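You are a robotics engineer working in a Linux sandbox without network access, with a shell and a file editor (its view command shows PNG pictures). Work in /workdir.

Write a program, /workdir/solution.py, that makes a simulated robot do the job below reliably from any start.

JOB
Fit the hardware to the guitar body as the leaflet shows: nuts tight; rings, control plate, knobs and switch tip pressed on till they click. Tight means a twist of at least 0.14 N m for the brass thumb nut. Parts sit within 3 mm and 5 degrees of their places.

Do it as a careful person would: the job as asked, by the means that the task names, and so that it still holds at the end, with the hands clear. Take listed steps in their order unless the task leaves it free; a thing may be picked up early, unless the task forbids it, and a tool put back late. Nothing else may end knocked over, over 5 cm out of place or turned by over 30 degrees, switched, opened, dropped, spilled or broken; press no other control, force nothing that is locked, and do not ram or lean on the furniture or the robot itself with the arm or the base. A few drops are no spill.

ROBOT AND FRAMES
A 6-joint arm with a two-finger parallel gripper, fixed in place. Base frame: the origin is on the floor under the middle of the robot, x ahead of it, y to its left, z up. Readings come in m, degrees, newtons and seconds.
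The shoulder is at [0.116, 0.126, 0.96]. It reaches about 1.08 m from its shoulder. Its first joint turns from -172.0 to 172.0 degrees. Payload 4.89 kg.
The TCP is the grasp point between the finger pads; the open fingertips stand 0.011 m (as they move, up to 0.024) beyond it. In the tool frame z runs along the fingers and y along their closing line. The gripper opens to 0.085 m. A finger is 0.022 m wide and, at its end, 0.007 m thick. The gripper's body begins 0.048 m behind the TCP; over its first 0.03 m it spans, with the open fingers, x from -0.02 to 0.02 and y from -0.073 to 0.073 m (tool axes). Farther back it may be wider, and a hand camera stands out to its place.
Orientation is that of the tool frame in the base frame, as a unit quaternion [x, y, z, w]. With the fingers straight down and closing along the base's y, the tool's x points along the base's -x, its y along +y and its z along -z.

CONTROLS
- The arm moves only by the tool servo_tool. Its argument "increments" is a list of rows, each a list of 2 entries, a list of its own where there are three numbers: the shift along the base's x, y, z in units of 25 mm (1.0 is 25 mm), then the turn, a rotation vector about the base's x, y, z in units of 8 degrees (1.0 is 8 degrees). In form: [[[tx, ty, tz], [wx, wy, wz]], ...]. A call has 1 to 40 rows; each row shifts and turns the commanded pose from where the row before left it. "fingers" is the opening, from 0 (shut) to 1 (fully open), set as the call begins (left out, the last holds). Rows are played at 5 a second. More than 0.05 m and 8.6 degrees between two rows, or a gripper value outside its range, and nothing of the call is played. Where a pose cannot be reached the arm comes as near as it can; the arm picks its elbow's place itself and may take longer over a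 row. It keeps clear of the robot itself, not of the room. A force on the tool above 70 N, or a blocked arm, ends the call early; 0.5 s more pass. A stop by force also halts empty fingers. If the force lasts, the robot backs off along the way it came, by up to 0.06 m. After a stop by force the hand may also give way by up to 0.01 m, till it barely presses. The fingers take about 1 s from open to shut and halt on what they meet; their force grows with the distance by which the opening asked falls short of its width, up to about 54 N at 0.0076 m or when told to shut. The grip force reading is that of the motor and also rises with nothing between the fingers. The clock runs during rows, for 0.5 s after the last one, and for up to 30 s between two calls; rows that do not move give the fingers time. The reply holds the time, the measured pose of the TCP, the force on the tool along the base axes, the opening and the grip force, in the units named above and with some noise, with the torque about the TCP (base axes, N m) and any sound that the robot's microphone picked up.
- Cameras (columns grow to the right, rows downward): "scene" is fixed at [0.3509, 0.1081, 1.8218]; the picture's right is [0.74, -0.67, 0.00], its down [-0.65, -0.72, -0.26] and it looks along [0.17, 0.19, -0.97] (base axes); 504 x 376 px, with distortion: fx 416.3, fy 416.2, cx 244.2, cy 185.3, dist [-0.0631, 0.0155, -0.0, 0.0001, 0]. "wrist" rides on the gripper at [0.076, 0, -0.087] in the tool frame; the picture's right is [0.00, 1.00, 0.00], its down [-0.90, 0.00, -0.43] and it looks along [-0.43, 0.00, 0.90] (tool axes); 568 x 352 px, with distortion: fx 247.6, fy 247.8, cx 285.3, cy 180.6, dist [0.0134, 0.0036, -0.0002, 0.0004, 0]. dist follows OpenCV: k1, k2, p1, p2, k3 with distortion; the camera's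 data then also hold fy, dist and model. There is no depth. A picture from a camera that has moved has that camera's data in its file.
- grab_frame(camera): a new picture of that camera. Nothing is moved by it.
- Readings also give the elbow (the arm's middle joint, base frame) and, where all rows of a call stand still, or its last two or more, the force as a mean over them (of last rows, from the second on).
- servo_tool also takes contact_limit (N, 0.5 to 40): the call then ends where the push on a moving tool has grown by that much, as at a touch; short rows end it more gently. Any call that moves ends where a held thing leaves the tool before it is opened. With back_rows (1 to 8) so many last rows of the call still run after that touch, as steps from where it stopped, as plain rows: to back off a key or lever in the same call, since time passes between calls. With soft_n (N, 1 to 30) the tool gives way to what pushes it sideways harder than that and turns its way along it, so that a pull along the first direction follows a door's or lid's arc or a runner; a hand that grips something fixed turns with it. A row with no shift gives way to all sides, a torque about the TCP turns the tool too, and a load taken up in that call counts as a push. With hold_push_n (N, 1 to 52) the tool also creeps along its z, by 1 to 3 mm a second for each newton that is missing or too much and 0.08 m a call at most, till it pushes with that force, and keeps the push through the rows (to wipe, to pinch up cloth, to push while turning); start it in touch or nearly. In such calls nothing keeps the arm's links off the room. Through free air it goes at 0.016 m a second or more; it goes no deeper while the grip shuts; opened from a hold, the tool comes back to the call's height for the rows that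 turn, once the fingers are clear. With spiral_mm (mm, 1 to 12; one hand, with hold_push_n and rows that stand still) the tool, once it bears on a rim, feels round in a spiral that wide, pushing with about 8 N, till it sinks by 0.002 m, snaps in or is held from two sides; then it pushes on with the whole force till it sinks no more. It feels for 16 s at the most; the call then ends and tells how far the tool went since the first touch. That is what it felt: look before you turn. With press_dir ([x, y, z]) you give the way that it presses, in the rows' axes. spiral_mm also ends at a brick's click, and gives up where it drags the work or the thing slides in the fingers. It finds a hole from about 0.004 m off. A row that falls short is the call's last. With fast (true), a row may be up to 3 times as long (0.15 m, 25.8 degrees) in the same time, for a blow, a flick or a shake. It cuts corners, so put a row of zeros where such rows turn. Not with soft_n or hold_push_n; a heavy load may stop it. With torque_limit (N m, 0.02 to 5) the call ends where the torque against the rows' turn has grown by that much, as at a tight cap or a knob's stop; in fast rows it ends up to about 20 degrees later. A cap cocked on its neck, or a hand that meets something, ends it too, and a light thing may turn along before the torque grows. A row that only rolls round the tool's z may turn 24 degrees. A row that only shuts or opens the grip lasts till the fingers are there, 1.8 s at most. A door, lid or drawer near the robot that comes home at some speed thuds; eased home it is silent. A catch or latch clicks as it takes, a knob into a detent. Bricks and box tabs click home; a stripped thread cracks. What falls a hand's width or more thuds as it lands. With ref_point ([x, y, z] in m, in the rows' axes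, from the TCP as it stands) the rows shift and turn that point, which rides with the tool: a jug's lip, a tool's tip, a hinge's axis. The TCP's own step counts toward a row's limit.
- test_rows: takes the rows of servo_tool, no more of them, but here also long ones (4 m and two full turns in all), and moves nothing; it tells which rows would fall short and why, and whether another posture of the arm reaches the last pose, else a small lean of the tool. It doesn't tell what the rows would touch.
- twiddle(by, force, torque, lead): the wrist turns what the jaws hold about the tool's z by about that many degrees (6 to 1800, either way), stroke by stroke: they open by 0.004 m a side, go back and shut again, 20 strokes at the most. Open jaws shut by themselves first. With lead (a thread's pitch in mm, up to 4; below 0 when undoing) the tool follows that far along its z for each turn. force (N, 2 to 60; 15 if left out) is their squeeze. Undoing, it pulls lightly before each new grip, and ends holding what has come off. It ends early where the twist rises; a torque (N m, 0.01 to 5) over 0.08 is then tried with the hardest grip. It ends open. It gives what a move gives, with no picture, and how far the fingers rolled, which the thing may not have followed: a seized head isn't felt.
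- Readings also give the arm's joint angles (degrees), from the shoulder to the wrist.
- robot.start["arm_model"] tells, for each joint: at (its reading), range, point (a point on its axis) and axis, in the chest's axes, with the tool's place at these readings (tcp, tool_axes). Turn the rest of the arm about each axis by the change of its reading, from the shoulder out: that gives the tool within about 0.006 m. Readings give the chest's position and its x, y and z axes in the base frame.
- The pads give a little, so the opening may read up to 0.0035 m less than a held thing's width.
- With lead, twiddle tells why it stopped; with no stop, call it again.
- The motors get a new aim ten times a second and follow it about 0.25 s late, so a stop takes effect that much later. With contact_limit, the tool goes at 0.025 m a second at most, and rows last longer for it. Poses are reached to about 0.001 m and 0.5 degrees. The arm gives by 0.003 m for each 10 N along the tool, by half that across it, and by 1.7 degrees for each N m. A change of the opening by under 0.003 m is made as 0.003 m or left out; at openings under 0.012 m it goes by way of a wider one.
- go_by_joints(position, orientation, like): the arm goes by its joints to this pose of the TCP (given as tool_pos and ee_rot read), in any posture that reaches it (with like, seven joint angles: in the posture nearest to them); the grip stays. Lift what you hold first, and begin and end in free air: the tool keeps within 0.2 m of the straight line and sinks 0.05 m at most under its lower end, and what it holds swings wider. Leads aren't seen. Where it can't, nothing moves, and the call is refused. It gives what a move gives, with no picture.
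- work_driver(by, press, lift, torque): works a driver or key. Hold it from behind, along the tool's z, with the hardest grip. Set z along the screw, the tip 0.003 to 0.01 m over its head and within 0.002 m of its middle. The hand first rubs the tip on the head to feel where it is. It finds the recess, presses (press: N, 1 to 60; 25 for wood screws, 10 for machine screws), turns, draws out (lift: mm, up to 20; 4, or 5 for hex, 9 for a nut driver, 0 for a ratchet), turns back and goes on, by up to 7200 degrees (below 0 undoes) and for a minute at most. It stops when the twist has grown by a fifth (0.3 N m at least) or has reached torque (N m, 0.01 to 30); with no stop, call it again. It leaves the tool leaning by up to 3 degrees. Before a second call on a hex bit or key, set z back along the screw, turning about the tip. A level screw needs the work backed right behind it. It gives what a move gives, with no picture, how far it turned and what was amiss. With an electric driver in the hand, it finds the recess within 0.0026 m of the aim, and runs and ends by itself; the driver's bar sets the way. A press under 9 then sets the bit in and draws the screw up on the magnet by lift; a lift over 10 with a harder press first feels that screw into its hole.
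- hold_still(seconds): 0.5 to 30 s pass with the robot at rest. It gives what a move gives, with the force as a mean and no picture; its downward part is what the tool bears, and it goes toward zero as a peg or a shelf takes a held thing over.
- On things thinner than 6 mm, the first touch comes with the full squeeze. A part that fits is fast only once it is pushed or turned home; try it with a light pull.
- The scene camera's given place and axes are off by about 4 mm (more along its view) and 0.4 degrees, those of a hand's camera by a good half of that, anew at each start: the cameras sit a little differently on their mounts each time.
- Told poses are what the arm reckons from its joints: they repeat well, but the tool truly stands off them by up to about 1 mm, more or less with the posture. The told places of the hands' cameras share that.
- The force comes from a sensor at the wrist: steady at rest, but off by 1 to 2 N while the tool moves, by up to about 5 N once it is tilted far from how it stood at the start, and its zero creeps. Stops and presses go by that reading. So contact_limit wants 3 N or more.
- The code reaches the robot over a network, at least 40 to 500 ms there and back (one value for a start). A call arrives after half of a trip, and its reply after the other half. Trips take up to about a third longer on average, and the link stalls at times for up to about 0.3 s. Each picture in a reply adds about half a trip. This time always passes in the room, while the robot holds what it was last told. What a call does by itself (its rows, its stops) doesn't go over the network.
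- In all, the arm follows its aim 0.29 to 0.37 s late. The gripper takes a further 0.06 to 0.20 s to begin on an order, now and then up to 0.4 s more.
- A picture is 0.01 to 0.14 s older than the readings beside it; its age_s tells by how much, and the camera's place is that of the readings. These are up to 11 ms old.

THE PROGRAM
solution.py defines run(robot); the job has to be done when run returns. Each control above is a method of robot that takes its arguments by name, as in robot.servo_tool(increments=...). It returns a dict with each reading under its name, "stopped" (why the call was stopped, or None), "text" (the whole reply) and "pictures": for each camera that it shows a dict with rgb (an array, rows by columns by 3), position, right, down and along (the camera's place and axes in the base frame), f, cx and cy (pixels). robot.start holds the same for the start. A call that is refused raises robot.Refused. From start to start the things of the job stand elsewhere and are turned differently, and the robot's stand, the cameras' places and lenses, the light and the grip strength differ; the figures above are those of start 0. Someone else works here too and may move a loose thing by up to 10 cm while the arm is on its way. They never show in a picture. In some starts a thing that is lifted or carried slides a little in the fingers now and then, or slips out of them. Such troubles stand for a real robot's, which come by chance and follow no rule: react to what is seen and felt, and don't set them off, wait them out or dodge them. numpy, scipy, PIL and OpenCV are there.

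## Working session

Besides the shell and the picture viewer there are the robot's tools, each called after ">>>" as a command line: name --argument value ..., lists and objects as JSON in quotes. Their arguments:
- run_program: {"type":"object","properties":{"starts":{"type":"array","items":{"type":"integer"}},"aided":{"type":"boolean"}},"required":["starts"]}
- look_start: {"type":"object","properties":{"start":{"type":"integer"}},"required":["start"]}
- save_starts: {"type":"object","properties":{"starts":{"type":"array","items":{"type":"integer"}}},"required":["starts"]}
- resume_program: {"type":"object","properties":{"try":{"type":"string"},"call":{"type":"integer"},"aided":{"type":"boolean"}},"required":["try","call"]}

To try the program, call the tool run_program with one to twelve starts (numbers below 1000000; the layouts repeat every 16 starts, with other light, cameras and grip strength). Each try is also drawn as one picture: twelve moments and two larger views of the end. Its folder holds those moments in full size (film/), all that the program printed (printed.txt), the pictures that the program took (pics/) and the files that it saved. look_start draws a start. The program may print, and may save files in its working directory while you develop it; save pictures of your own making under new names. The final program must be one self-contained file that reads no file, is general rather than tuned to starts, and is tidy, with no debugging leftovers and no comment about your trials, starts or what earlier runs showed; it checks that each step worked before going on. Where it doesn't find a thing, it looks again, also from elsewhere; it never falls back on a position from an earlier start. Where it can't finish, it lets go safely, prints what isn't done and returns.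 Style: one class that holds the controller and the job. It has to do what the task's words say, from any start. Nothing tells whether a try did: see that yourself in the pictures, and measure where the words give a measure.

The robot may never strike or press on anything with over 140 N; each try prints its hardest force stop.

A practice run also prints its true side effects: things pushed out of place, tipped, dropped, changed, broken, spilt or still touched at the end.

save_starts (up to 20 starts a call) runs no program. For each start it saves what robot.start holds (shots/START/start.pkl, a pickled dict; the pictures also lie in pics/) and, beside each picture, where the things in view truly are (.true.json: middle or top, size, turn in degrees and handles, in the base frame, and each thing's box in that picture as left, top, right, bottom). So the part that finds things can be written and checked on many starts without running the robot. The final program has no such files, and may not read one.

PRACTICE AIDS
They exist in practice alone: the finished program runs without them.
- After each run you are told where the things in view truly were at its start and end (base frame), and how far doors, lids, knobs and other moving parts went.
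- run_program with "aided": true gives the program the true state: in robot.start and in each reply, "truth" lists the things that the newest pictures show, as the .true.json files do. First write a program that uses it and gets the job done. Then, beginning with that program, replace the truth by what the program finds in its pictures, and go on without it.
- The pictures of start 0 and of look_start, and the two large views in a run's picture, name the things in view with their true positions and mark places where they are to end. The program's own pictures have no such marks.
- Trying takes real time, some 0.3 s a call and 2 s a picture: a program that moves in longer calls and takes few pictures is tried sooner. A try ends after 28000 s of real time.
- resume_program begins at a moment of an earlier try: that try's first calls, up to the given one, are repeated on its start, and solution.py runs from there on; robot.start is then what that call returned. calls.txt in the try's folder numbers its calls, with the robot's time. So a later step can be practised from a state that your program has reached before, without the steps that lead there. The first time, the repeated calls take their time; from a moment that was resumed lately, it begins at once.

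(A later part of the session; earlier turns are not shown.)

```bash
cd /workdir; cat src/c_arm.py
```

```text
# ---------------------------------------------------------------- the controller and the job

class GuitarJob:
    """Drives the arm and does the job. A step that fails raises RuntimeError."""

    STILL = [[0.0] * 3, [0.0] * 3]
    FULL_OPENING = 85 * MM
    SQUEEZE = 7.5 * MM
    NUT_TORQUE = 0.2
    GIVE = np.array([0.15, 0.15, 0.3]) * MM

    def __init__(self, robot):
        self.robot = robot
        self.sounds = ""
        self.read(robot.start)
        arm = robot.start["arm_model"]
        points, axes = np.array(arm["point"]), np.array(arm["axis"])
        flat = points - np.outer(points @ axes[1], axes[1])
        self.arm = Record(base=np.array(robot.start["chest position"]) + points[0], roll=arm["range"][6][1] - 2,
                          offset=(points[6] - points[0]) @ axes[1], upper=length(flat[3] - flat[1]),
                          fore=length(flat[4] - flat[3]), wrist=abs((points[6] - points[4]) @ axes[5]),
                          hand=(arm["tcp"] - points[5]) @ axes[6])
        self.camera = inverse(self.tool) @ make_view(robot.start["pictures"]["wrist"]).told
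        self.mount = Record(pose=np.eye(4))
        self.table = 0.74
        self.tone = None
        self.guitar = None
        self.leaflet = []
        self.mats = []
        self.slots = [Record(**vars(slot)) for slot in SLOTS]
        self.parts = [Record(name=slot.name, shape=SHAPES[slot.name], pose=None, seen=None, mistaken=[], staged=False)
                      for slot in SLOTS]
        self.snags = []
        self.held = None
        self.grasp = None
        self.width = 0.0
        self.grasps = {}
        self.tare = np.zeros(3)

    # ---- readings and motion

    def read(self, reply):
        self.tool = pose(Rotation.from_quat(reply["ee_rot"]).as_matrix(), reply["tool_pos"])
        self.opening = reply["grip_width"]
        self.force = np.array(reply.get("mean force", reply["force"]))
        self.sounds += str(reply.get("heard", ""))
        self.reply = reply
        return reply

    def posture(self, T):
        """The arm at one or many tool poses: its spare reach, its last joint's roll, where its wrist lies."""
        arm, x, z = self.arm, T[..., :3, 0], T[..., :3, 2]
        knuckle = T[..., :3, 3] - arm.hand * z
        out = knuckle - arm.base
        ahead = heading(np.degrees(np.arctan2(out[..., 1], out[..., 0])
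                                   - np.arcsin(np.minimum(1.0, arm.offset / length(out[..., :2])))))
        side = np.cross(Z, ahead)
        link = unit(np.cross(z, side))
        wrist = knuckle - arm.wrist * link
        stretch = np.hypot(dot(wrist - arm.base, ahead), wrist[..., 2] - arm.base[2])
        roll = np.degrees(np.arctan2(dot(np.cross(x, link), z), -dot(link, x)))
        spare = arm.upper + arm.fore - 6 * MM - stretch
        return Record(spare=spare, roll=roll, ahead=ahead,
                      ok=(spare > 0) & (stretch > 0.25) & (abs(roll) < arm.roll) & (abs(dot(z, side)) < 0.94),
                      joints=np.stack([knuckle + 0.06 * z, knuckle, wrist, wrist - arm.offset * side], -2))

    def waypoints(self, start, goal, step):
        """Poses on a straight way to the goal, with the wrist rolling evenly within its range."""
        rolls = self.posture(start).roll, self.posture(goal).roll
        lean = angle(start[:3, 2], goal[:3, 2])
        axis = unit(np.cross(start[:3, 2], goal[:3, 2])) if lean > 1e-3 else X
        turning = max(length(rotation_between(start, goal)), np.hypot(lean, rolls[1] - rolls[0]))
        count = int(max(length(goal[:3, 3] - start[:3, 3]) / step, turning / 7.0)) + 1
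        while count < 400:
            poses = []
            for share in np.arange(1, count) / count:
                T = pose(turn(axis, lean * share)[:3, :3] @ start[:3, :3],
                         start[:3, 3] + share * (goal[:3, 3] - start[:3, 3]))
                posture = self.posture(T)
                T[:3, 3] += posture.ahead * min(posture.spare + 2 * MM, 0)
                slip = rolls[0] + share * (rolls[1] - rolls[0]) - self.posture(T).roll
                poses.append(T @ turn(Z, slip))
            poses.append(goal)
            if all(length(rotation_between(a, b)) < 8 and length(b[:3, 3] - a[:3, 3]) < 0.048
                   for a, b in zip([start] + poses, poses)):
                return poses
            count += 1 + count // 8
        raise RuntimeError("no smooth way for the arm")

    def way(self, start, goals, step):
        return [T for a, b in zip([start, *goals], goals) for T in self.waypoints(a, b, step)]

    def play(self, rows, **options):
        """Play rows, in several calls if need be; tells whether they all ran."""
        for first in range(0, len(rows), 40):
            self.read(self.robot.servo_tool(increments=rows[first:first + 40], **options))
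            if self.has_lost_load():
                raise RuntimeError(f"the {self.held.name} has slipped out of the fingers")
            if self.reply["stopped"]:
                return False
        return True

    def has_lost_load(self):
        return self.held is not None and self.opening < self.width - 4 * MM

    @staticmethod
    def row(step, turning=np.zeros(3)):
        return [(step / 0.025).tolist(), (turning / 8).tolist()]

    def move(self, *goals, step=0.04, **options):
        poses = self.way(self.tool, goals, step)
        return self.play([self.row(b[:3, 3] - a[:3, 3], rotation_between(a, b))
                          for a, b in zip([self.tool] + poses, poses)] + [self.STILL], **options)

    def is_at(self, goal, within, degrees):
        return length(goal[:3, 3] - self.tool[:3, 3]) < within and length(rotation_between(self.tool, goal)) < degrees

    def go(self, *goals, step=0.04, opening=None):
        """Move through free air and come to rest at the last goal."""
        options = {} if opening is None else {"fingers": min(opening / self.FULL_OPENING, 1.0)}
        for legs in (goals, goals[-1:], goals[-1:]):
            if not self.move(*legs, step=step, **options) and (len(legs) > 1 or "left" not in self.reply["stopped"]):
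                raise RuntimeError(f"the arm was stopped: {self.reply['stopped']}")
            if self.is_at(goals[-1], 4 * MM, 2):
                return
        raise RuntimeError("the arm fell short of its goal")

    def home_in(self, goal, across=0.3 * MM, along=MM, swing=np.full(3, 3 * MM)):
        """Come to a pose close by within these limits. The arm ignores small steps, so each try swings out and back."""
        if not self.is_at(goal, 2 * MM, 1):
            self.go(goal, step=0.01)
        for gain in (1.0, 0.7) + (0.5,) * 7:
            off, turning = goal[:3, 3] - self.tool[:3, 3], rotation_between(self.tool, goal)
            if length(off[:2]) < across and abs(off[2]) < along and length(turning) < 0.6:
                break
            self.play([self.row(swing), self.row(gain * off - swing, gain * turning)] + [self.STILL] * 2)

    def lower(self, goal, step, limit):
        """Go slowly to a pose; tells whether the hand got there without a touch."""
        return self.move(goal, step=step, contact_limit=limit)

    def set_fingers(self, opening):
        self.play([self.STILL] * 4, fingers=min(opening / self.FULL_OPENING, 1.0))

    def ease(self):
        """Give way till the tool presses on nothing."""
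        if length(self.force - self.tare) > 2.5:
            self.play([self.STILL] * 3)
        for _ in range(3):
            push = self.force - self.tare
            if length(push) < 2.5:
                break
            axes = self.tool[:3, :3]
            self.play([self.row(axes @ (push @ axes * self.GIVE))] + [self.STILL] * 2)

    def raised(self, T, height):
        """The pose lifted till the TCP is at this height, drawn in where the arm is too short."""
        T = shift(z=max(0.0, height - T[2, 3])) @ T
        posture = self.posture(T)
        return shift(*posture.ahead * min(posture.spare, 0)) @ T

    def hang(self, T):
        """How far the fingertips, or what they hold, reach under the TCP at a tool pose."""
        if not self.held:
            return 0.028
        return T[2, 3] - apply(T @ inverse(self.grasp), self.held.shape.skin)[:, 2].min()

    def travel(self, goal, opening=None):
        """Go up, across over everything on the table, and down to the goal; a load is carried low."""
        height = self.table + GUITAR_HEIGHT + (0.01 if self.held else 0.036) + max(self.hang(self.tool), self.hang(goal))
        back = -Y if self.guitar is None else -self.guitar[:3, 1]
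        for rise, aside in product((0, 0.01, 0.02, 0.03, 0.05, 0.1, 0.2, 0.3), (0, 0.08)):
            if aside and rise < 0.03:
                continue
            ends = [self.raised(T, height + rise) for T in (self.tool, goal)]
            route = [ends[0], *(self.raised(shift(*back * aside) @ T, 0) for T in ends if aside), ends[1]]
            poses = np.array(self.way(route[0], route[1:], 0.01 if self.held else 0.02))
            if self.room(poses, max(opening or 0, self.opening), self.things(), self.held).min() > 6 * MM:
                break
        if self.held:
            route = [route[0], route[0], *route, route[-1], route[-1]]
        self.go(*route, goal, opening=opening, step=0.025 if self.held else 0.04)

    # ---- room for the hand

    def loose(self):
        return [part for part in self.parts if all(part is not slot.part for slot in self.slots)]

    def things(self, but=None):
        """The (shape, pose) of everything that is known to lie on the table."""
        known = [(p.shape, p.pose) for p in self.parts if p.pose is not None and p is not but and p is not self.held]
        return known + self.leaflet + self.mats + ([(GUITAR, self.guitar)] if self.guitar is not None else [])

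    def gaps(self, points, things, table=None, horizon=0.02):
        """How far each point is from the table and, up to the horizon, from these things."""
        flat = points.reshape(-1, 3)
        gap, low, high = flat[:, 2] - (table or self.table), flat.min(0), flat.max(0)
        for shape, T in things:
            centre = apply(T, shape.centre)
            if length(centre - np.clip(centre, low, high)) < shape.radius + horizon:
                local = apply(inverse(T), flat)
                near = ((local > shape.low - horizon) & (local < shape.high + horizon)).all(1)
                if near.any():
                    gap[near] = np.minimum(gap[near], distance(shape, local[near]))
        return gap.reshape(points.shape[:-1])

    def room(self, poses, opening, things, load=None):
        """The least room that the wrist, the camera, the hand and its load have to spare at each tool pose."""
        def spread(tools, points):
            return points @ tools[:, :3, :3].transpose(0, 2, 1) + tools[:, None, :3, 3]

        balls = np.hstack([spread(poses, apply(self.camera, -12 * MM * Z[None])), self.posture(poses).joints])
        spare = (self.gaps(balls, things, horizon=0.09) - [0.034, 0.05, 0.06, 0.07, 0.065]).min(1)
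        points, margins = hand_skin(round(opening / MM))
        if load:
            points = np.vstack([points, apply(inverse(self.grasp), load.shape.skin)])
            margins = np.r_[margins, np.zeros(len(load.shape.skin))]
        clear = spare > 0
        if clear.any():
            gaps = self.gaps(spread(poses[clear], points), things, horizon=0.012)
            spare[clear] = np.minimum(spare[clear], (gaps - margins).min(1))
        return spare

    def easiest(self, poses, costs, opening, things):
        """Of these tool poses, the cheapest that the arm can take with room to spare: (cost, index, room)."""
        posture = self.posture(poses)
        sights = poses[:, :3, :3] @ -self.camera[:3, 3]
        costs = (costs + 0.3 * angle(poses[:, :3, 2], -Z) + 0.3 * np.maximum(angle(sights, -Z) - 45, 0)
                 + 400 * np.maximum(0.03 - posture.spare, 0) + 0.3 * np.maximum(abs(posture.roll) - 150, 0)
                 + 0.005 * abs(posture.roll))
        for snag in self.snags:
            costs = costs + 20 * ((length(poses[:, :3, 3] - snag[:3, 3]) < 0.012) & (abs(dot(poses[:, :3, 1], snag[:3, 1])) > 0.95))
        order = np.flatnonzero(posture.ok & (posture.spare > 5 * MM))
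        order, most = order[np.argsort(costs[order])], -6 * MM
        for batch in np.split(order, np.arange(2, len(order), 16)):
            if len(batch):
                rooms = self.room(poses[batch], opening, things)
                most = max(most, rooms.max())
                if most > 0:
                    first = batch[np.argmax(rooms > 0)]
                    return costs[first], first, most
        return np.inf, None, most

    # ---- looking

    def look(self):
        view = make_view(self.robot.grab_frame(camera="wrist")["pictures"]["wrist"])
        self.tool = view.told @ inverse(self.camera)
        view.pose, view.table = view.told @ self.mount.pose, self.tone
        view.hand = [(bulk(hand_solids(self.opening)), self.tool)]
        return view

    def aim(self, point, span, ray, but=None):
        """Put the camera about `span` from a point, looking at it as nearly along `ray` as the arm allows."""
        index, slant, back = np.meshgrid(np.arange(len(ATTITUDES)), (8, 18, 28), (0, 0.025, 0.06, 0.11))
        poses, slant, back = ATTITUDES[index.ravel()], slant.ravel(), back.ravel()
        sights = dot(poses[:, :3, :3], (heading(slant) @ np.array([Z, -X, Y]))[:, None])
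        eyes = point - sights * (span + back)[:, None]
        poses[:, :3, 3] = eyes - poses[:, :3, :3] @ self.camera[:3, 3]
        posture = self.posture(poses)
        cost = (angle(sights, ray) + 0.25 * angle(poses[:, :3, 2], -Z) + 0.1 * abs(slant - 18) + 250 * back
                + 0.015 * abs(posture.roll - self.posture(self.tool).roll))
        usable = np.flatnonzero(posture.ok)
        lines = point + 4 * MM * Z - sights[usable, None] * np.array([8, 14, 21, 30, 42, 60])[:, None] * MM
        cost[usable] += 40 * (self.gaps(lines, self.things(but), horizon=MM) < 0).any(1)
        order = usable[np.argsort(cost[usable])]
        for batch in np.split(order, np.arange(12, len(order), 12)):
            for k in batch[self.room(poses[batch], self.FULL_OPENING, self.things(), self.held) > 8 * MM]:
                self.travel(poses[k], None if self.held else self.FULL_OPENING)
                return self.look()
        raise RuntimeError("no place to look from")

    def on_guitar(self, x, y, z=0.0):
        return apply(self.guitar, np.array([x, y, z]))

    def slanted(self, bearing, slant):
        """A line of sight that is `slant` degrees off the vertical, towards a bearing on the guitar."""
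        return heading(yaw_of(self.guitar) + bearing) * np.sin(np.radians(slant)) - Z * np.cos(np.radians(slant))
```

```bash
cd /workdir; cat src/d_find.py
```

```text
    # ---- finding the guitar, the leaflet and the mats

    def spot_guitar(self, view, middle, half, cell):
        """The likeliest (score, pose) of the guitar in one view, within a square of the table."""
        maps = chart([view], shift(*middle[:2], self.table + GUITAR_HEIGHT), (half, half), cell)
        if view.table is None:
            points = apply(maps.frame, maps.points[::2, ::2].reshape(-1, 3))
            tones = tone(sample(view.image, project(view, points[in_sight(view, points, [])])))
            wood = tones[tones[:, 1] > np.median(tones[:, 1])]
            view.table = np.median(wood[wood[:, 2] > np.median(wood[:, 2])], 0)
        others = [(self.held.shape, self.tool @ inverse(self.grasp))] if self.held else []
        trials = [fit(GUITAR, T, [view], (10, 10, 0.1, 0.01, 0.01, 5), (5, 4, 3, 2, 1.5), others)
                  for T in search(maps, GUITAR, np.eye(4), {0.0: 1.0}, range(0, 360, 4), 3)]
        return max([(score(GUITAR, T, [view], others), T) for T in trials] + [(0.0, None)], key=lambda trial: trial[0])

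    def overlook(self, point):
        """A picture of the table around a point, from high above."""
        return self.aim(np.r_[point[:2], self.table + 0.06], 0.38, -Z)

    def find_guitar(self):
        """Find the guitar in the scene, or else by sweeping the table with the hand's camera."""
        self.go(self.raised(self.tool, self.table + 0.3))
        _, guess = self.spot_guitar(make_view(self.robot.start["pictures"]["scene"]), 0.6 * X, 0.7, 6 * MM)
        for point in ([] if guess is None else [guess[:3, 3]]) + list(0.65 * heading(np.array([0, 35, -35, 70, -70]))):
            for _ in range(2):
                value, guess = self.spot_guitar(self.overlook(point), point, 0.4, 4 * MM)
                if value > 0.3:
                    self.guitar = guess
                    self.stand_leaflet(guess @ shift(0, 0.16, -GUITAR_HEIGHT) @ LEAFLET_LEAN)
                    return
                if value < 0.12:
                    break
                point = guess[:3, 3]
        raise RuntimeError("the guitar body was not found")

    def feel_top(self):
        """The height of the guitar's top, as the shut fingertips feel it."""
        touch = self.guitar @ shift(-0.02, -0.06, finger_reach(0.0)) @ turn(Y, 180)
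        poses = np.array([touch @ turn(Z, spin) for spin in ANY_TURN])
        touch = poses[np.argmin(abs(self.posture(poses).roll - self.posture(self.tool).roll))]
        self.travel(shift(z=8 * MM) @ touch, 0.0)
        self.set_fingers(0.0)
        self.tare = self.force
        missed = self.lower(shift(z=-6 * MM) @ touch, MM, 3)
        self.play([self.STILL] * 3)
        height = self.tool[2, 3] - finger_reach(0.0)
        self.go(self.raised(self.tool, height + 0.05), step=0.01)
        if missed or abs(height - self.guitar[2, 3]) > 5 * MM:
            raise RuntimeError("the guitar's top is not where it seemed")
        return height

    def calibrate(self):
        """Fit the guitar and the camera's true place on the hand together, from all round."""
        views = [self.aim(self.on_guitar(x, y), span, self.slanted(bearing, slant)) for x, y, span, bearing, slant in (
            (-0.02, -0.01, 0.27, 90, 18), (-0.085, -0.03, 0.18, -40, 18), (-0.04, -0.03, 0.19, 30, 42),
            (0.02, -0.01, 0.19, 140, 38), (-0.04, -0.03, 0.18, 220, 18))]
        self.guitar = fit(GUITAR, self.guitar, views, (10, 10, 8, 0.3, 0.3, 3), (8, 6, 4, 3, 2, 1.5, 1.2, 1.2),
                          mount=self.mount)
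        self.table = self.guitar[2, 3] - GUITAR_HEIGHT
        felt = shift(z=self.feel_top() - self.guitar[2, 3]) @ self.guitar
        self.guitar = fit(GUITAR, felt, views, (3, 3, 0.01, 0.1, 0.1, 1), (3, 2, 1.5, 1.2, 1.2), mount=self.mount)
        self.table = self.guitar[2, 3] - GUITAR_HEIGHT
        grid = np.array(list(product(np.arange(-0.5, 0.5, 0.01), np.arange(-0.18, 0.17, 0.01), [-GUITAR_HEIGHT])))
        bare = (GUITAR.outline(grid) > 0.02) & ((abs(abs(grid[:, 0]) - MAT_OFFSET) > 0.11) | (abs(grid[:, 1]) > 0.16))
        points = apply(self.guitar, grid[bare])
        self.tone = np.median(np.vstack([
            tone(sample(view.image, project(view, points)))[in_sight(view, points, [(GUITAR, self.guitar)])]
            for view in views]), 0)
        for view in views:
            view.table = self.tone
        if score(GUITAR, self.guitar, views) < 0.45:
            raise RuntimeError("the guitar body does not fit its pictures")
        return views

    def stand_leaflet(self, T):
        self.leaflet = [(LEAFLET, T), (LEAFLET_FOOT, T @ inverse(LEAFLET_LEAN))]

    def find_fixture(self, shape, rest, views, x, y, cell):
        """Find a mat or the leaflet near its usual place beside the guitar."""
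        things = [(GUITAR, self.guitar)]
        maps = chart(views, self.guitar @ shift(x, y, -GUITAR_HEIGHT), (0.33, 0.33), cell, things)
        near = np.float32(length(maps.points) < 0.15)
        trials = [fit(shape, T, views, (5, 5, 0.1, 0.03, 0.03, 2), (4, 3, 2, 1.5), things)
                  for T in search(maps, shape, rest, {0.0: near}, range(-44, 45, 2), 3)]
        if not trials:
            raise RuntimeError("the leaflet or a mat was not found")
        return max(trials, key=lambda T: score(shape, T, views, things))

    def sight_mats(self, views):
        """Correct the places of the mats, which slide easily, and of the parts on them."""
        others = [thing for thing in self.things() if thing[0] is not MAT]
        for k, (_, before) in enumerate(self.mats):
            if sum(len(outline_in(view, MAT, before, others)[0]) for view in views) < 40:
                continue
            trials = []
            for step in (0 * X, *(far * MM * side for far in (9, 20) for side in heading(np.arange(8) * 45))):
                T = fit(MAT, shift(*step) @ before, views, (3, 3, 0.01, 0.01, 0.01, 1.5), (6, 4, 3, 2, 1.5), others)
                trials.append((edge_match(MAT, T, views, others) - 5 * length(T[:3, 3] - before[:3, 3]), T))
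                if trials[0][0] > 0.4:
                    break
            self.mats[k] = MAT, best_of(trials)[1]
            for part in self.parts:
                if part.pose is not None and (abs(apply(inverse(before), part.seen)[:2]) < MAT.high[:2]).all():
                    part.pose = self.mats[k][1] @ inverse(before) @ part.pose

    def survey(self):
        """Map the table: the guitar, the leaflet, the two mats and every part that shows."""
        self.find_guitar()
        views = self.calibrate()
        sides = {x: [self.aim(self.on_guitar(x, y, -0.03), 0.25, -Z) for y in (-0.12, 0, 0.12)]
                 for x in (-MAT_OFFSET, MAT_OFFSET)}
        self.stand_leaflet(self.find_fixture(LEAFLET, LEAFLET_LEAN, sum(sides.values(), views), 0, 0.2, 6 * MM))
        self.mats = [(MAT, self.find_fixture(MAT, np.eye(4), sides[x], x, 0, 3 * MM)) for x in sides]
        for x, parts in zip(sides, (self.parts[4:], self.parts[:4])):
            self.spot(parts, sides[x], self.on_guitar(1.1 * x, 0.03), (0.2, 0.27))
            for part in parts:
                if part.pose is None:
                    part.seen = self.on_guitar(1.2 * x, 0.08)
        for part in self.parts:
            if part.pose is None:
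                self.hunt(part, 0)
        return True

    # ---- finding the parts

    def settle(self, shape, guess, views, floor=None):
        """The (score, pose) of a part near a guess: level on a floor of this height, or else propped up."""
        centre = apply(guess, shape.centre)
        things = [(other, T) for other, T in self.things()
                  if distance(other, apply(inverse(T), centre[None]))[0] < shape.radius + 0.04]
        if floor is None:
            T = fit(shape, guess, views, (4, 4, 3, 10, 10, 6), (5, 4, 3, 2, 1.5, 1.2), things)
        else:
            T = levelled(shape, guess)
            T[2, 3] += self.table + floor - apply(T, shape.skin)[:, 2].min()
            T = fit(shape, T, views, (4, 4, 0.15, 0.05, 0.05, 6), (4, 3, 2, 1.5, 1.2), things)
        points, k = apply(T, shape.skin), np.argmax(shape.ups @ T[2, :3])
        gaps = self.gaps(points, things)
        amiss, doubt = abs(gaps.min()), shape.doubts[k] + np.mean(gaps < -2 * MM)
        if floor is None:
            amiss = max(amiss, self.gaps(points, things, -1.0).min())
            doubt += 0.04 + 0.005 * max(angle(shape.ups[k], T[2, :3]) - 45, 0) + 0.1 * is_level(shape, T)
        return score(shape, T, views, things, 0.3) - doubt - 60 * max(amiss - 1.5 * MM, 0), T

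    def lie(self, shape, guess, views):
        """The best (score, pose) of a part near a guess, on any floor or with one end up on an edge."""
        level, centre = levelled(shape, guess), apply(guess, shape.centre)
        points = apply(level, shape.skin)
        lowest = points[:, 2].min() - self.table
        floors = [floor for floor in FLOORS if abs(floor - lowest) < 0.015]
        trials = [self.settle(shape, guess, views, floor) for floor in floors]
        sides = heading(np.arange(4) * 90 + yaw_of(level @ turn(Z, 90 * (abs(level[2, 0]) > 0.7))))
        for floor, side in product(floors, sides):
            slope = np.degrees(np.arctan2(0.01, 0.8 * np.ptp(points @ side)))
            T = turn(np.cross(side, Z), min(slope, 25), centre) @ level
            T[2, 3] += self.table + floor - apply(T, shape.skin)[:, 2].min()
            tilted = apply(T, shape.skin)
            gaps = self.gaps(tilted, self.things())
            if gaps.min() > -7 * MM and (gaps < tilted[:, 2] - self.table - floor - 2 * MM).any():
                trials.append(self.settle(shape, T, views))
        return best_of(trials)

    def polish(self, shape, trial, views):
        """Try a part's other ways round, and shifts and tilts of it, for as long as one of them fits better."""
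        for _ in range(3):
            value, T = trial
            points, centre = apply(T, shape.skin), apply(T, shape.centre)
            top, lowest = np.r_[centre[:2], points[:, 2].max()], points[:, 2].min() - self.table
            floor = min(FLOORS, key=lambda height: abs(height - lowest)) if is_level(shape, T) else None
            guesses = [T @ turn(axis, 180, shape.centre) for axis in (X, Y, Z)[:1 if shape.is_round else 3]]
            guesses += [T @ shift(y=y * MM) for y in (-10, 10) if not shape.is_round]
            trials = [self.settle(shape, guess, views, floor) for guess in guesses]
            trials += [self.settle(shape, turn(axis, 8, top) @ T, views) for axis in heading(np.arange(6) * 60)]
            if floor is None:
                trials += [self.settle(shape, shift(*step) @ T, views) for step in 3 * MM * heading(np.arange(3) * 120)]
                trials += [self.settle(shape, T, views, floor) for floor in FLOORS if abs(floor - lowest) < 8 * MM]
            if best_of(trials)[0] < value + 0.015:
                break
            trial = best_of(trials)
        return trial

    def candidates(self, shape, maps, views, count):
        """The (score, pose) of places on a chart where a part may lie, the best first."""
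        grid, floors, found = apply(maps.frame, maps.points[::2, ::2]), {}, []
        for height in FLOORS:
            above, under = (self.gaps(grid + (height + z) * Z, self.things()) for z in (7 * MM, 0))
            floors[height] = cv2.resize(np.float32((above > 2 * MM) & (under < 7 * MM)), maps.points.shape[1::-1])
        for up in shape.rests:
            if sum(value > 0.45 for value, _ in found) >= count:
                break
            is_even = abs(up[2]) > 0.99
            spins = np.arange(0, 180 if is_even and len(shape.spins) == 2 else 360, min(15, 0.17 / shape.radius))
            guesses = search(maps, shape, resting(shape, up), floors, [0] if shape.is_round and is_even else spins, 2 + count)
            trials = [self.settle(shape, T, views, apply(T, shape.skin)[:, 2].min() - self.table) for T in guesses]
            found += [self.lie(shape, T, views) for _, T in ranked(trials)[:1 + count]]
        return ranked(found)

    def chart_around(self, views, middle, half, cell):
        """A chart of a rectangle of the table that is square to the guitar."""
        frame = pose(self.guitar[:3, :3], [*middle[:2], self.table])
        return chart(views, frame, half, cell, self.leaflet[:1] + [(GUITAR, self.guitar)])

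    def spot(self, parts, views, middle, half, least=0.15):
        """Look for these parts within a rectangle of the table; the clearest finds are taken first."""
        maps = self.chart_around(views, middle, half, 1.5 * MM)
        names = [part.name for part in parts]
        finds = [(value, T, name) for name in dict.fromkeys(names)
                 for value, T in self.candidates(SHAPES[name], maps, views, names.count(name))]
        for value, T, name in ranked(finds):
            centre = apply(T, SHAPES[name].centre)
            for part in [part for part in parts if part.name == name and part.pose is None][:1]:
                is_new = value > 0.4 or all(length(centre - place) > 0.012 for place in part.mistaken)
                if value > least and is_new and self.gaps(centre[None], self.things())[0] > 2 * MM:
                    part.pose, part.seen = T, centre

    def hunt(self, part, round_number):
        """Look for a missing part: around where it was last seen, then all over the table."""
        places = [self.on_guitar(x, y) for x in (-0.36, -0.12, 0.12, 0.36) for y in (-0.11, 0.1)]
        places = [part.seen, *sorted(places, key=lambda place: length(place - part.seen))]
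        for place in places + [self.on_guitar(x, y) for x in (-0.55, 0.55) for y in (-0.08, 0.12) if round_number]:
            point = np.r_[place[:2], self.table + 0.045]
            point -= self.guitar[:3, 1] * max(0.0, apply(inverse(self.guitar), point)[1] - 0.14)
            views = [self.aim(point, 0.21, self.slanted(bearing + 60 * round_number, 20)) for bearing in (30, 150)]
            self.spot([part], views, place, (0.17, 0.17), least=0.2)
            if part.pose is not None:
                return

    def sight_neighbours(self, views, centre):
        """Correct the places of the loose parts around a point, which may have been knocked or moved."""
        for part in self.loose():
            if part.pose is not None and length(part.seen - centre) < part.shape.radius + 0.05:
                before, part.pose = part.pose, None
                value, T = self.lie(part.shape, before, views)
                if value > 0.4:
                    part.pose, part.seen = T, apply(T, part.shape.centre)
                    continue
                self.spot([part], views, part.seen, (part.shape.radius + 0.02,) * 2, max(value, 0.2) + 0.1)
                if part.pose is None:
                    part.pose = before

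    def look_closely(self, part, bearing):
        """Find a part again near where it is thought to lie: (score, pose, views). Of one on its side both ends are seen."""
        shape, guess, centre = part.shape, part.pose, apply(part.pose, part.shape.centre)
        rays = [self.slanted(bearing, 15), self.slanted(bearing + 70, 40)]
        if abs(guess[2, 2]) < 0.85:
            rays = [unit(unit(guess[:3, 2] * [1, 1, 0]) * side - Z) for side in (-1, 1)] + rays[:1]
        views = [self.aim(centre, 0.165, ray, but=part) for ray in rays]
        part.pose = None
        self.sight_mats(views)
        self.sight_neighbours(views, centre)
        maps = self.chart_around(views, centre, (shape.radius + 0.03,) * 2, MM)
        trials = [self.polish(shape, trial, views) for trial in self.candidates(shape, maps, views, 1)[:2]]
        value, T = self.lie(shape, guess, views)
        return *best_of([*trials, (value + (0.1 if part.staged else 0.0), T)]), views

    def locate(self, part):
        """Find a loose part exactly; returns the views that show it."""
        hunts, doubted = 0, None
        for round_number in range(8):
            if part.pose is None and hunts < 3:
                self.hunt(part, hunts)
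                hunts += 1
            if part.pose is None:
                continue
            guess, centre = part.pose, apply(part.pose, part.shape.centre)
            value, T, views = self.look_closely(part, 60 + 50 * round_number)
            if value < 0.17:
                part.staged = False
                part.mistaken += [centre] * (round_number > 0)
                continue
            part.pose, part.seen = T, apply(T, part.shape.centre)
            as_thought = length(part.seen - centre) < 0.02 and abs(T[:3, 2] @ guess[:3, 2]) > 0.8
            if as_thought and (value > 0.35 or doubted is not None and length(part.seen - doubted) < 2.5 * MM):
                return views
            doubted = part.seen
        raise RuntimeError(f"the {part.name} was not found")
```

```bash
cd /workdir; cat src/d_grasp.py
```

```text
    # ---- planning a grasp

    def plan(self, part, targets, costs, sunk=0.0, steepest=90):
        """The cheapest way to take a part and bring it to one of the target poses, or None.

        All targets have the same side up, and lie `sunk` below the surface around them.
        A hand that leans by more than `steepest` degrees at the target is a last resort.
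        """
        shape, others = part.shape, self.things(but=part)
        if part.name not in self.grasps:
            self.grasps[part.name] = grasp_table(shape)
        grasps = self.grasps[part.name]

        def burden(T, depth):
            up, slopes = T[2, :3], T[2, :3] @ grasps.poses[:, :3, :3]
            clear = (grasps.poses[:, :3, 3] @ up + finger_reach(grasps.widths) * slopes[:, 2] - 0.012 * abs(slopes[:, 0])
                     - (grasps.widths / 2 + 8 * MM) * abs(slopes[:, 1]) - (shape.skin @ up).min() - depth)
            tilt = angle(slopes, -Z)
            return np.where((tilt < 78) & (clear > 0.7 * MM), 0.3 * tilt, np.inf), 3 * MM / np.maximum(clear, MM)

        start = part.pose
        if shape.is_round:
            start = start @ turn(Z, np.degrees(np.arctan2(start[2, 1], start[2, 0])))
        starts = np.array([start @ turn(Z, spin) for spin in (shape.spins if shape.is_round else (0,))])
        skews = np.array([0] if shape.is_round else [0, -8, 8, -16, 16])
        taking, putting = np.array([burden(T, 0.0) for T in starts]).min(0), burden(targets[0], sunk)
        steep = angle(grasps.poses[:, :3, 2], -targets[0, 2, :3]) > steepest
        own = grasps.costs + taking[1] + putting[1] + 30 * steep
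        bounds, best = own + taking[0] + putting[0] + costs.min(), Record(cost=np.inf)
        while bounds.min() < best.cost - 1:
            k = np.argmin(bounds)
            G, width = grasps.poses[k], grasps.widths[k]
            leans = np.array([turn(X, skew, (finger_reach(width) - 4 * MM) * Z) for skew in skews])
            takes = (starts[:, None] @ G @ leans).reshape(-1, 4, 4)
            for spare, risk in ((12 * MM, 0), (6 * MM, 6)):
                take, first, room = self.easiest(takes, np.tile(1.5 * abs(skews), len(starts)) + risk,
                                                 width + spare, others + [(shape, part.pose)])
                if first is not None:
                    break
            if first is not None:
                put, second, room = self.easiest(targets @ G, costs, width + 6 * MM, others)
                if own[k] + take + put < best.cost:
                    depth = grasps.depths[k] - abs(np.radians(skews[first % len(skews)])) * width / 2
                    best = Record(cost=own[k] + take + put, grasp=G, width=width, opening=width + spare,
                                  take=takes[first], target=targets[second], shallow=depth < 2.5 * MM, steep=steep[k])
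            near = length(grasps.poses[:, :3, 3] - G[:3, 3]) < (-room + 0.1 * MM if room <= 0 else 0.02)
            bounds[near & (grasps.families == grasps.families[k])] = np.inf
        return best if best.cost < np.inf else None

    def free_places(self, part, rest):
        """Poses with their costs in which a part can be set down in the clear, for a better grasp."""
        cell, radius = 4 * MM, length(apply(rest, part.shape.skin)[:, :2]).max() + 4 * MM
        x, y = np.meshgrid(np.arange(-0.44, 0.44, cell), np.arange(-0.17, 0.14, cell))
        things, poses, costs = self.things(but=part), [], []
        for height in FLOORS:
            points = apply(self.guitar, np.stack([x, y, 0 * x + height - GUITAR_HEIGHT], -1))
            clear = self.gaps(points + 5 * MM * Z, things) > 4 * MM
            firm = clear & (self.gaps(points, things) < MM)
            firm, clear = (cv2.distanceTransform(np.pad(np.uint8(mask), 1), cv2.DIST_L2, 5)[1:-1, 1:-1] * cell
                           for mask in (firm, clear))
            points = points[(firm > radius) & (clear > radius + 0.016)]
            reach = length(points[:, :2] - self.arm.base[:2])
            cost = (20 * length(points - part.pose[:3, 3]) + 300 * np.maximum(abs(reach - 0.65) - 0.15, 0)
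                    + 5 * (height == GUITAR_HEIGHT))
            for _ in range(10 if height == GUITAR_HEIGHT else 3):
                if np.isfinite(cost).any():
                    k = np.argmin(cost)
                    for T in (shift(*points[k]) @ turn(Z, spin) @ rest for spin in ANY_TURN):
                        poses.append(T)
                        costs.append(cost[k] + 12 * (1 + unit(points[k] - self.arm.base)[:2] @ T[:2, 2]))
                    cost[length(points - points[k]) < 0.04] = np.inf
        return np.array(poses), np.array(costs)

    def plan_regrasp(self, part):
        """A way to set a part down nearer and more upright than it lies, or None."""
        shape = part.shape
        ups = (Z, X) if shape.is_round else (Z, Y, -Y, X, -X)
        for steps in range(regrasps(shape, part.pose[2, :3]) + 1):
            plans = []
            for up in (up for up in ups if regrasps(shape, up) == steps):
                targets, costs = self.free_places(part, resting(shape, up))
                plans.append(self.plan(part, targets, costs) if len(targets) else None)
            if any(plans):
                return min(filter(None, plans), key=lambda plan: plan.cost)
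        return None

    # ---- taking and setting down

    def pick(self, part, plan, views):
        """Take a part as planned, after a last look at it."""
        shape, take = part.shape, plan.take
        self.travel(self.raised(take, take[2, 3] + 0.035), plan.opening)
        view, others = self.look(), self.things(but=part)
        T = fit(shape, part.pose, [view], (1.5, 1.5, 0.1, 0.05, 0.05, 2), (3, 2, 1.5, 1.2), others)
        if edge_match(shape, T, [view], others) < 0.4 * edge_match(shape, part.pose, views, others):
            raise RuntimeError(f"the {part.name} is no longer where it was")
        offset = apply(T, shape.centre) - apply(part.pose, shape.centre)
        take = (shift(*offset) if shape.is_round else T @ inverse(part.pose)) @ take
        part.pose = T
        self.home_in(shift(z=0.03) @ take, 0.6 * MM, 3 * MM)
        if not self.lower(shift(z=2 * MM) @ take, 5 * MM, 8):
            self.snags.append(take)
            raise RuntimeError(f"the fingers met something beside the {part.name}")
        if plan.shallow:
            self.play([self.STILL] * 3)
            self.tare = self.force
            self.lower(shift(z=-2 * MM) @ take, 0.5 * MM, 4)
            self.ease()
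        else:
            self.home_in(take, MM, 0.4 * MM, 3 * MM * Z)
        self.set_fingers(max(plan.width - self.SQUEEZE, 0.0))
        if not -3.6 * MM < self.opening - plan.width < 2 * MM:
            self.snags.append(take)
            raise RuntimeError(f"the fingers did not close on the {part.name}")
        off = inverse(take) @ self.tool
        self.grasp = plan.grasp @ shift(off[0, 3], 0, off[2, 3]) @ turn(Y, rotation_between(np.eye(4), off)[1])
        self.held, self.width = part, self.opening
        self.go(self.raised(self.tool, self.tool[2, 3] + 0.02), step=8 * MM)

    def look_at_load(self):
        """Take a picture and correct how the held part sits in the fingers; returns the view.

        One picture can't tell a shift across the fingers from a slide down them, so a large shift counts as a slide.
        """
        view, shape, side = self.look(), self.held.shape, self.tool[:3, 1]
        start, pads = self.tool @ inverse(self.grasp), apply(self.tool, (finger_reach(self.width) - 4 * MM) * Z)
        down = unit(side * side[2] - Z)
        axes, trials = np.stack([np.cross(side, down), side, down], 1), []
        for slide, swing in ((0, 0), (2.5, 0), (5, 0), (8, 0), (0, -8), (0, 8), (0, -18), (0, 18)):
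            guess = shift(*down * slide * MM) @ turn(side, swing, pads) @ start
            freedom = (0.2, 0.7, 2, 0.3, 0.7, 0.3) if slide else (0.8, 0.7, 0.3, 0.3, 3 if swing else 0.7, 0.3)
            T = fit(shape, guess, [view], freedom, (4, 3, 2, 1.5, 1.2), axes=axes)
            across = (apply(T, shape.centre) - apply(guess, shape.centre)) @ axes[:, 0]
            trust = np.exp(-(across / (3.2 * MM)) ** 2) * (0.75 if swing else 0.82 if slide else 1.0)
            trials.append((edge_match(shape, T, [view]) * trust, T))
        self.grasp = inverse(best_of(trials)[1]) @ self.tool
        return view

    def release(self):
        """Let go of the held part where it is, and lift the hand clear."""
        part, self.held = self.held, None
        part.pose = self.tool @ inverse(self.grasp)
        part.seen = apply(part.pose, part.shape.centre)
        self.set_fingers(self.width + 6 * MM)
        self.go(self.raised(self.tool, self.tool[2, 3] + 0.035), step=0.01)

    def set_down(self, target):
        """Put the held part down on a free place."""
        self.travel(shift(z=0.02) @ target @ self.grasp)
        self.look_at_load()
        self.go(shift(z=6 * MM) @ target @ self.grasp, step=0.01)
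        self.tare = self.force
        self.lower(shift(z=-4 * MM) @ target @ self.grasp, MM, 3)
        self.ease()
        self.held.staged = True
        self.release()
```

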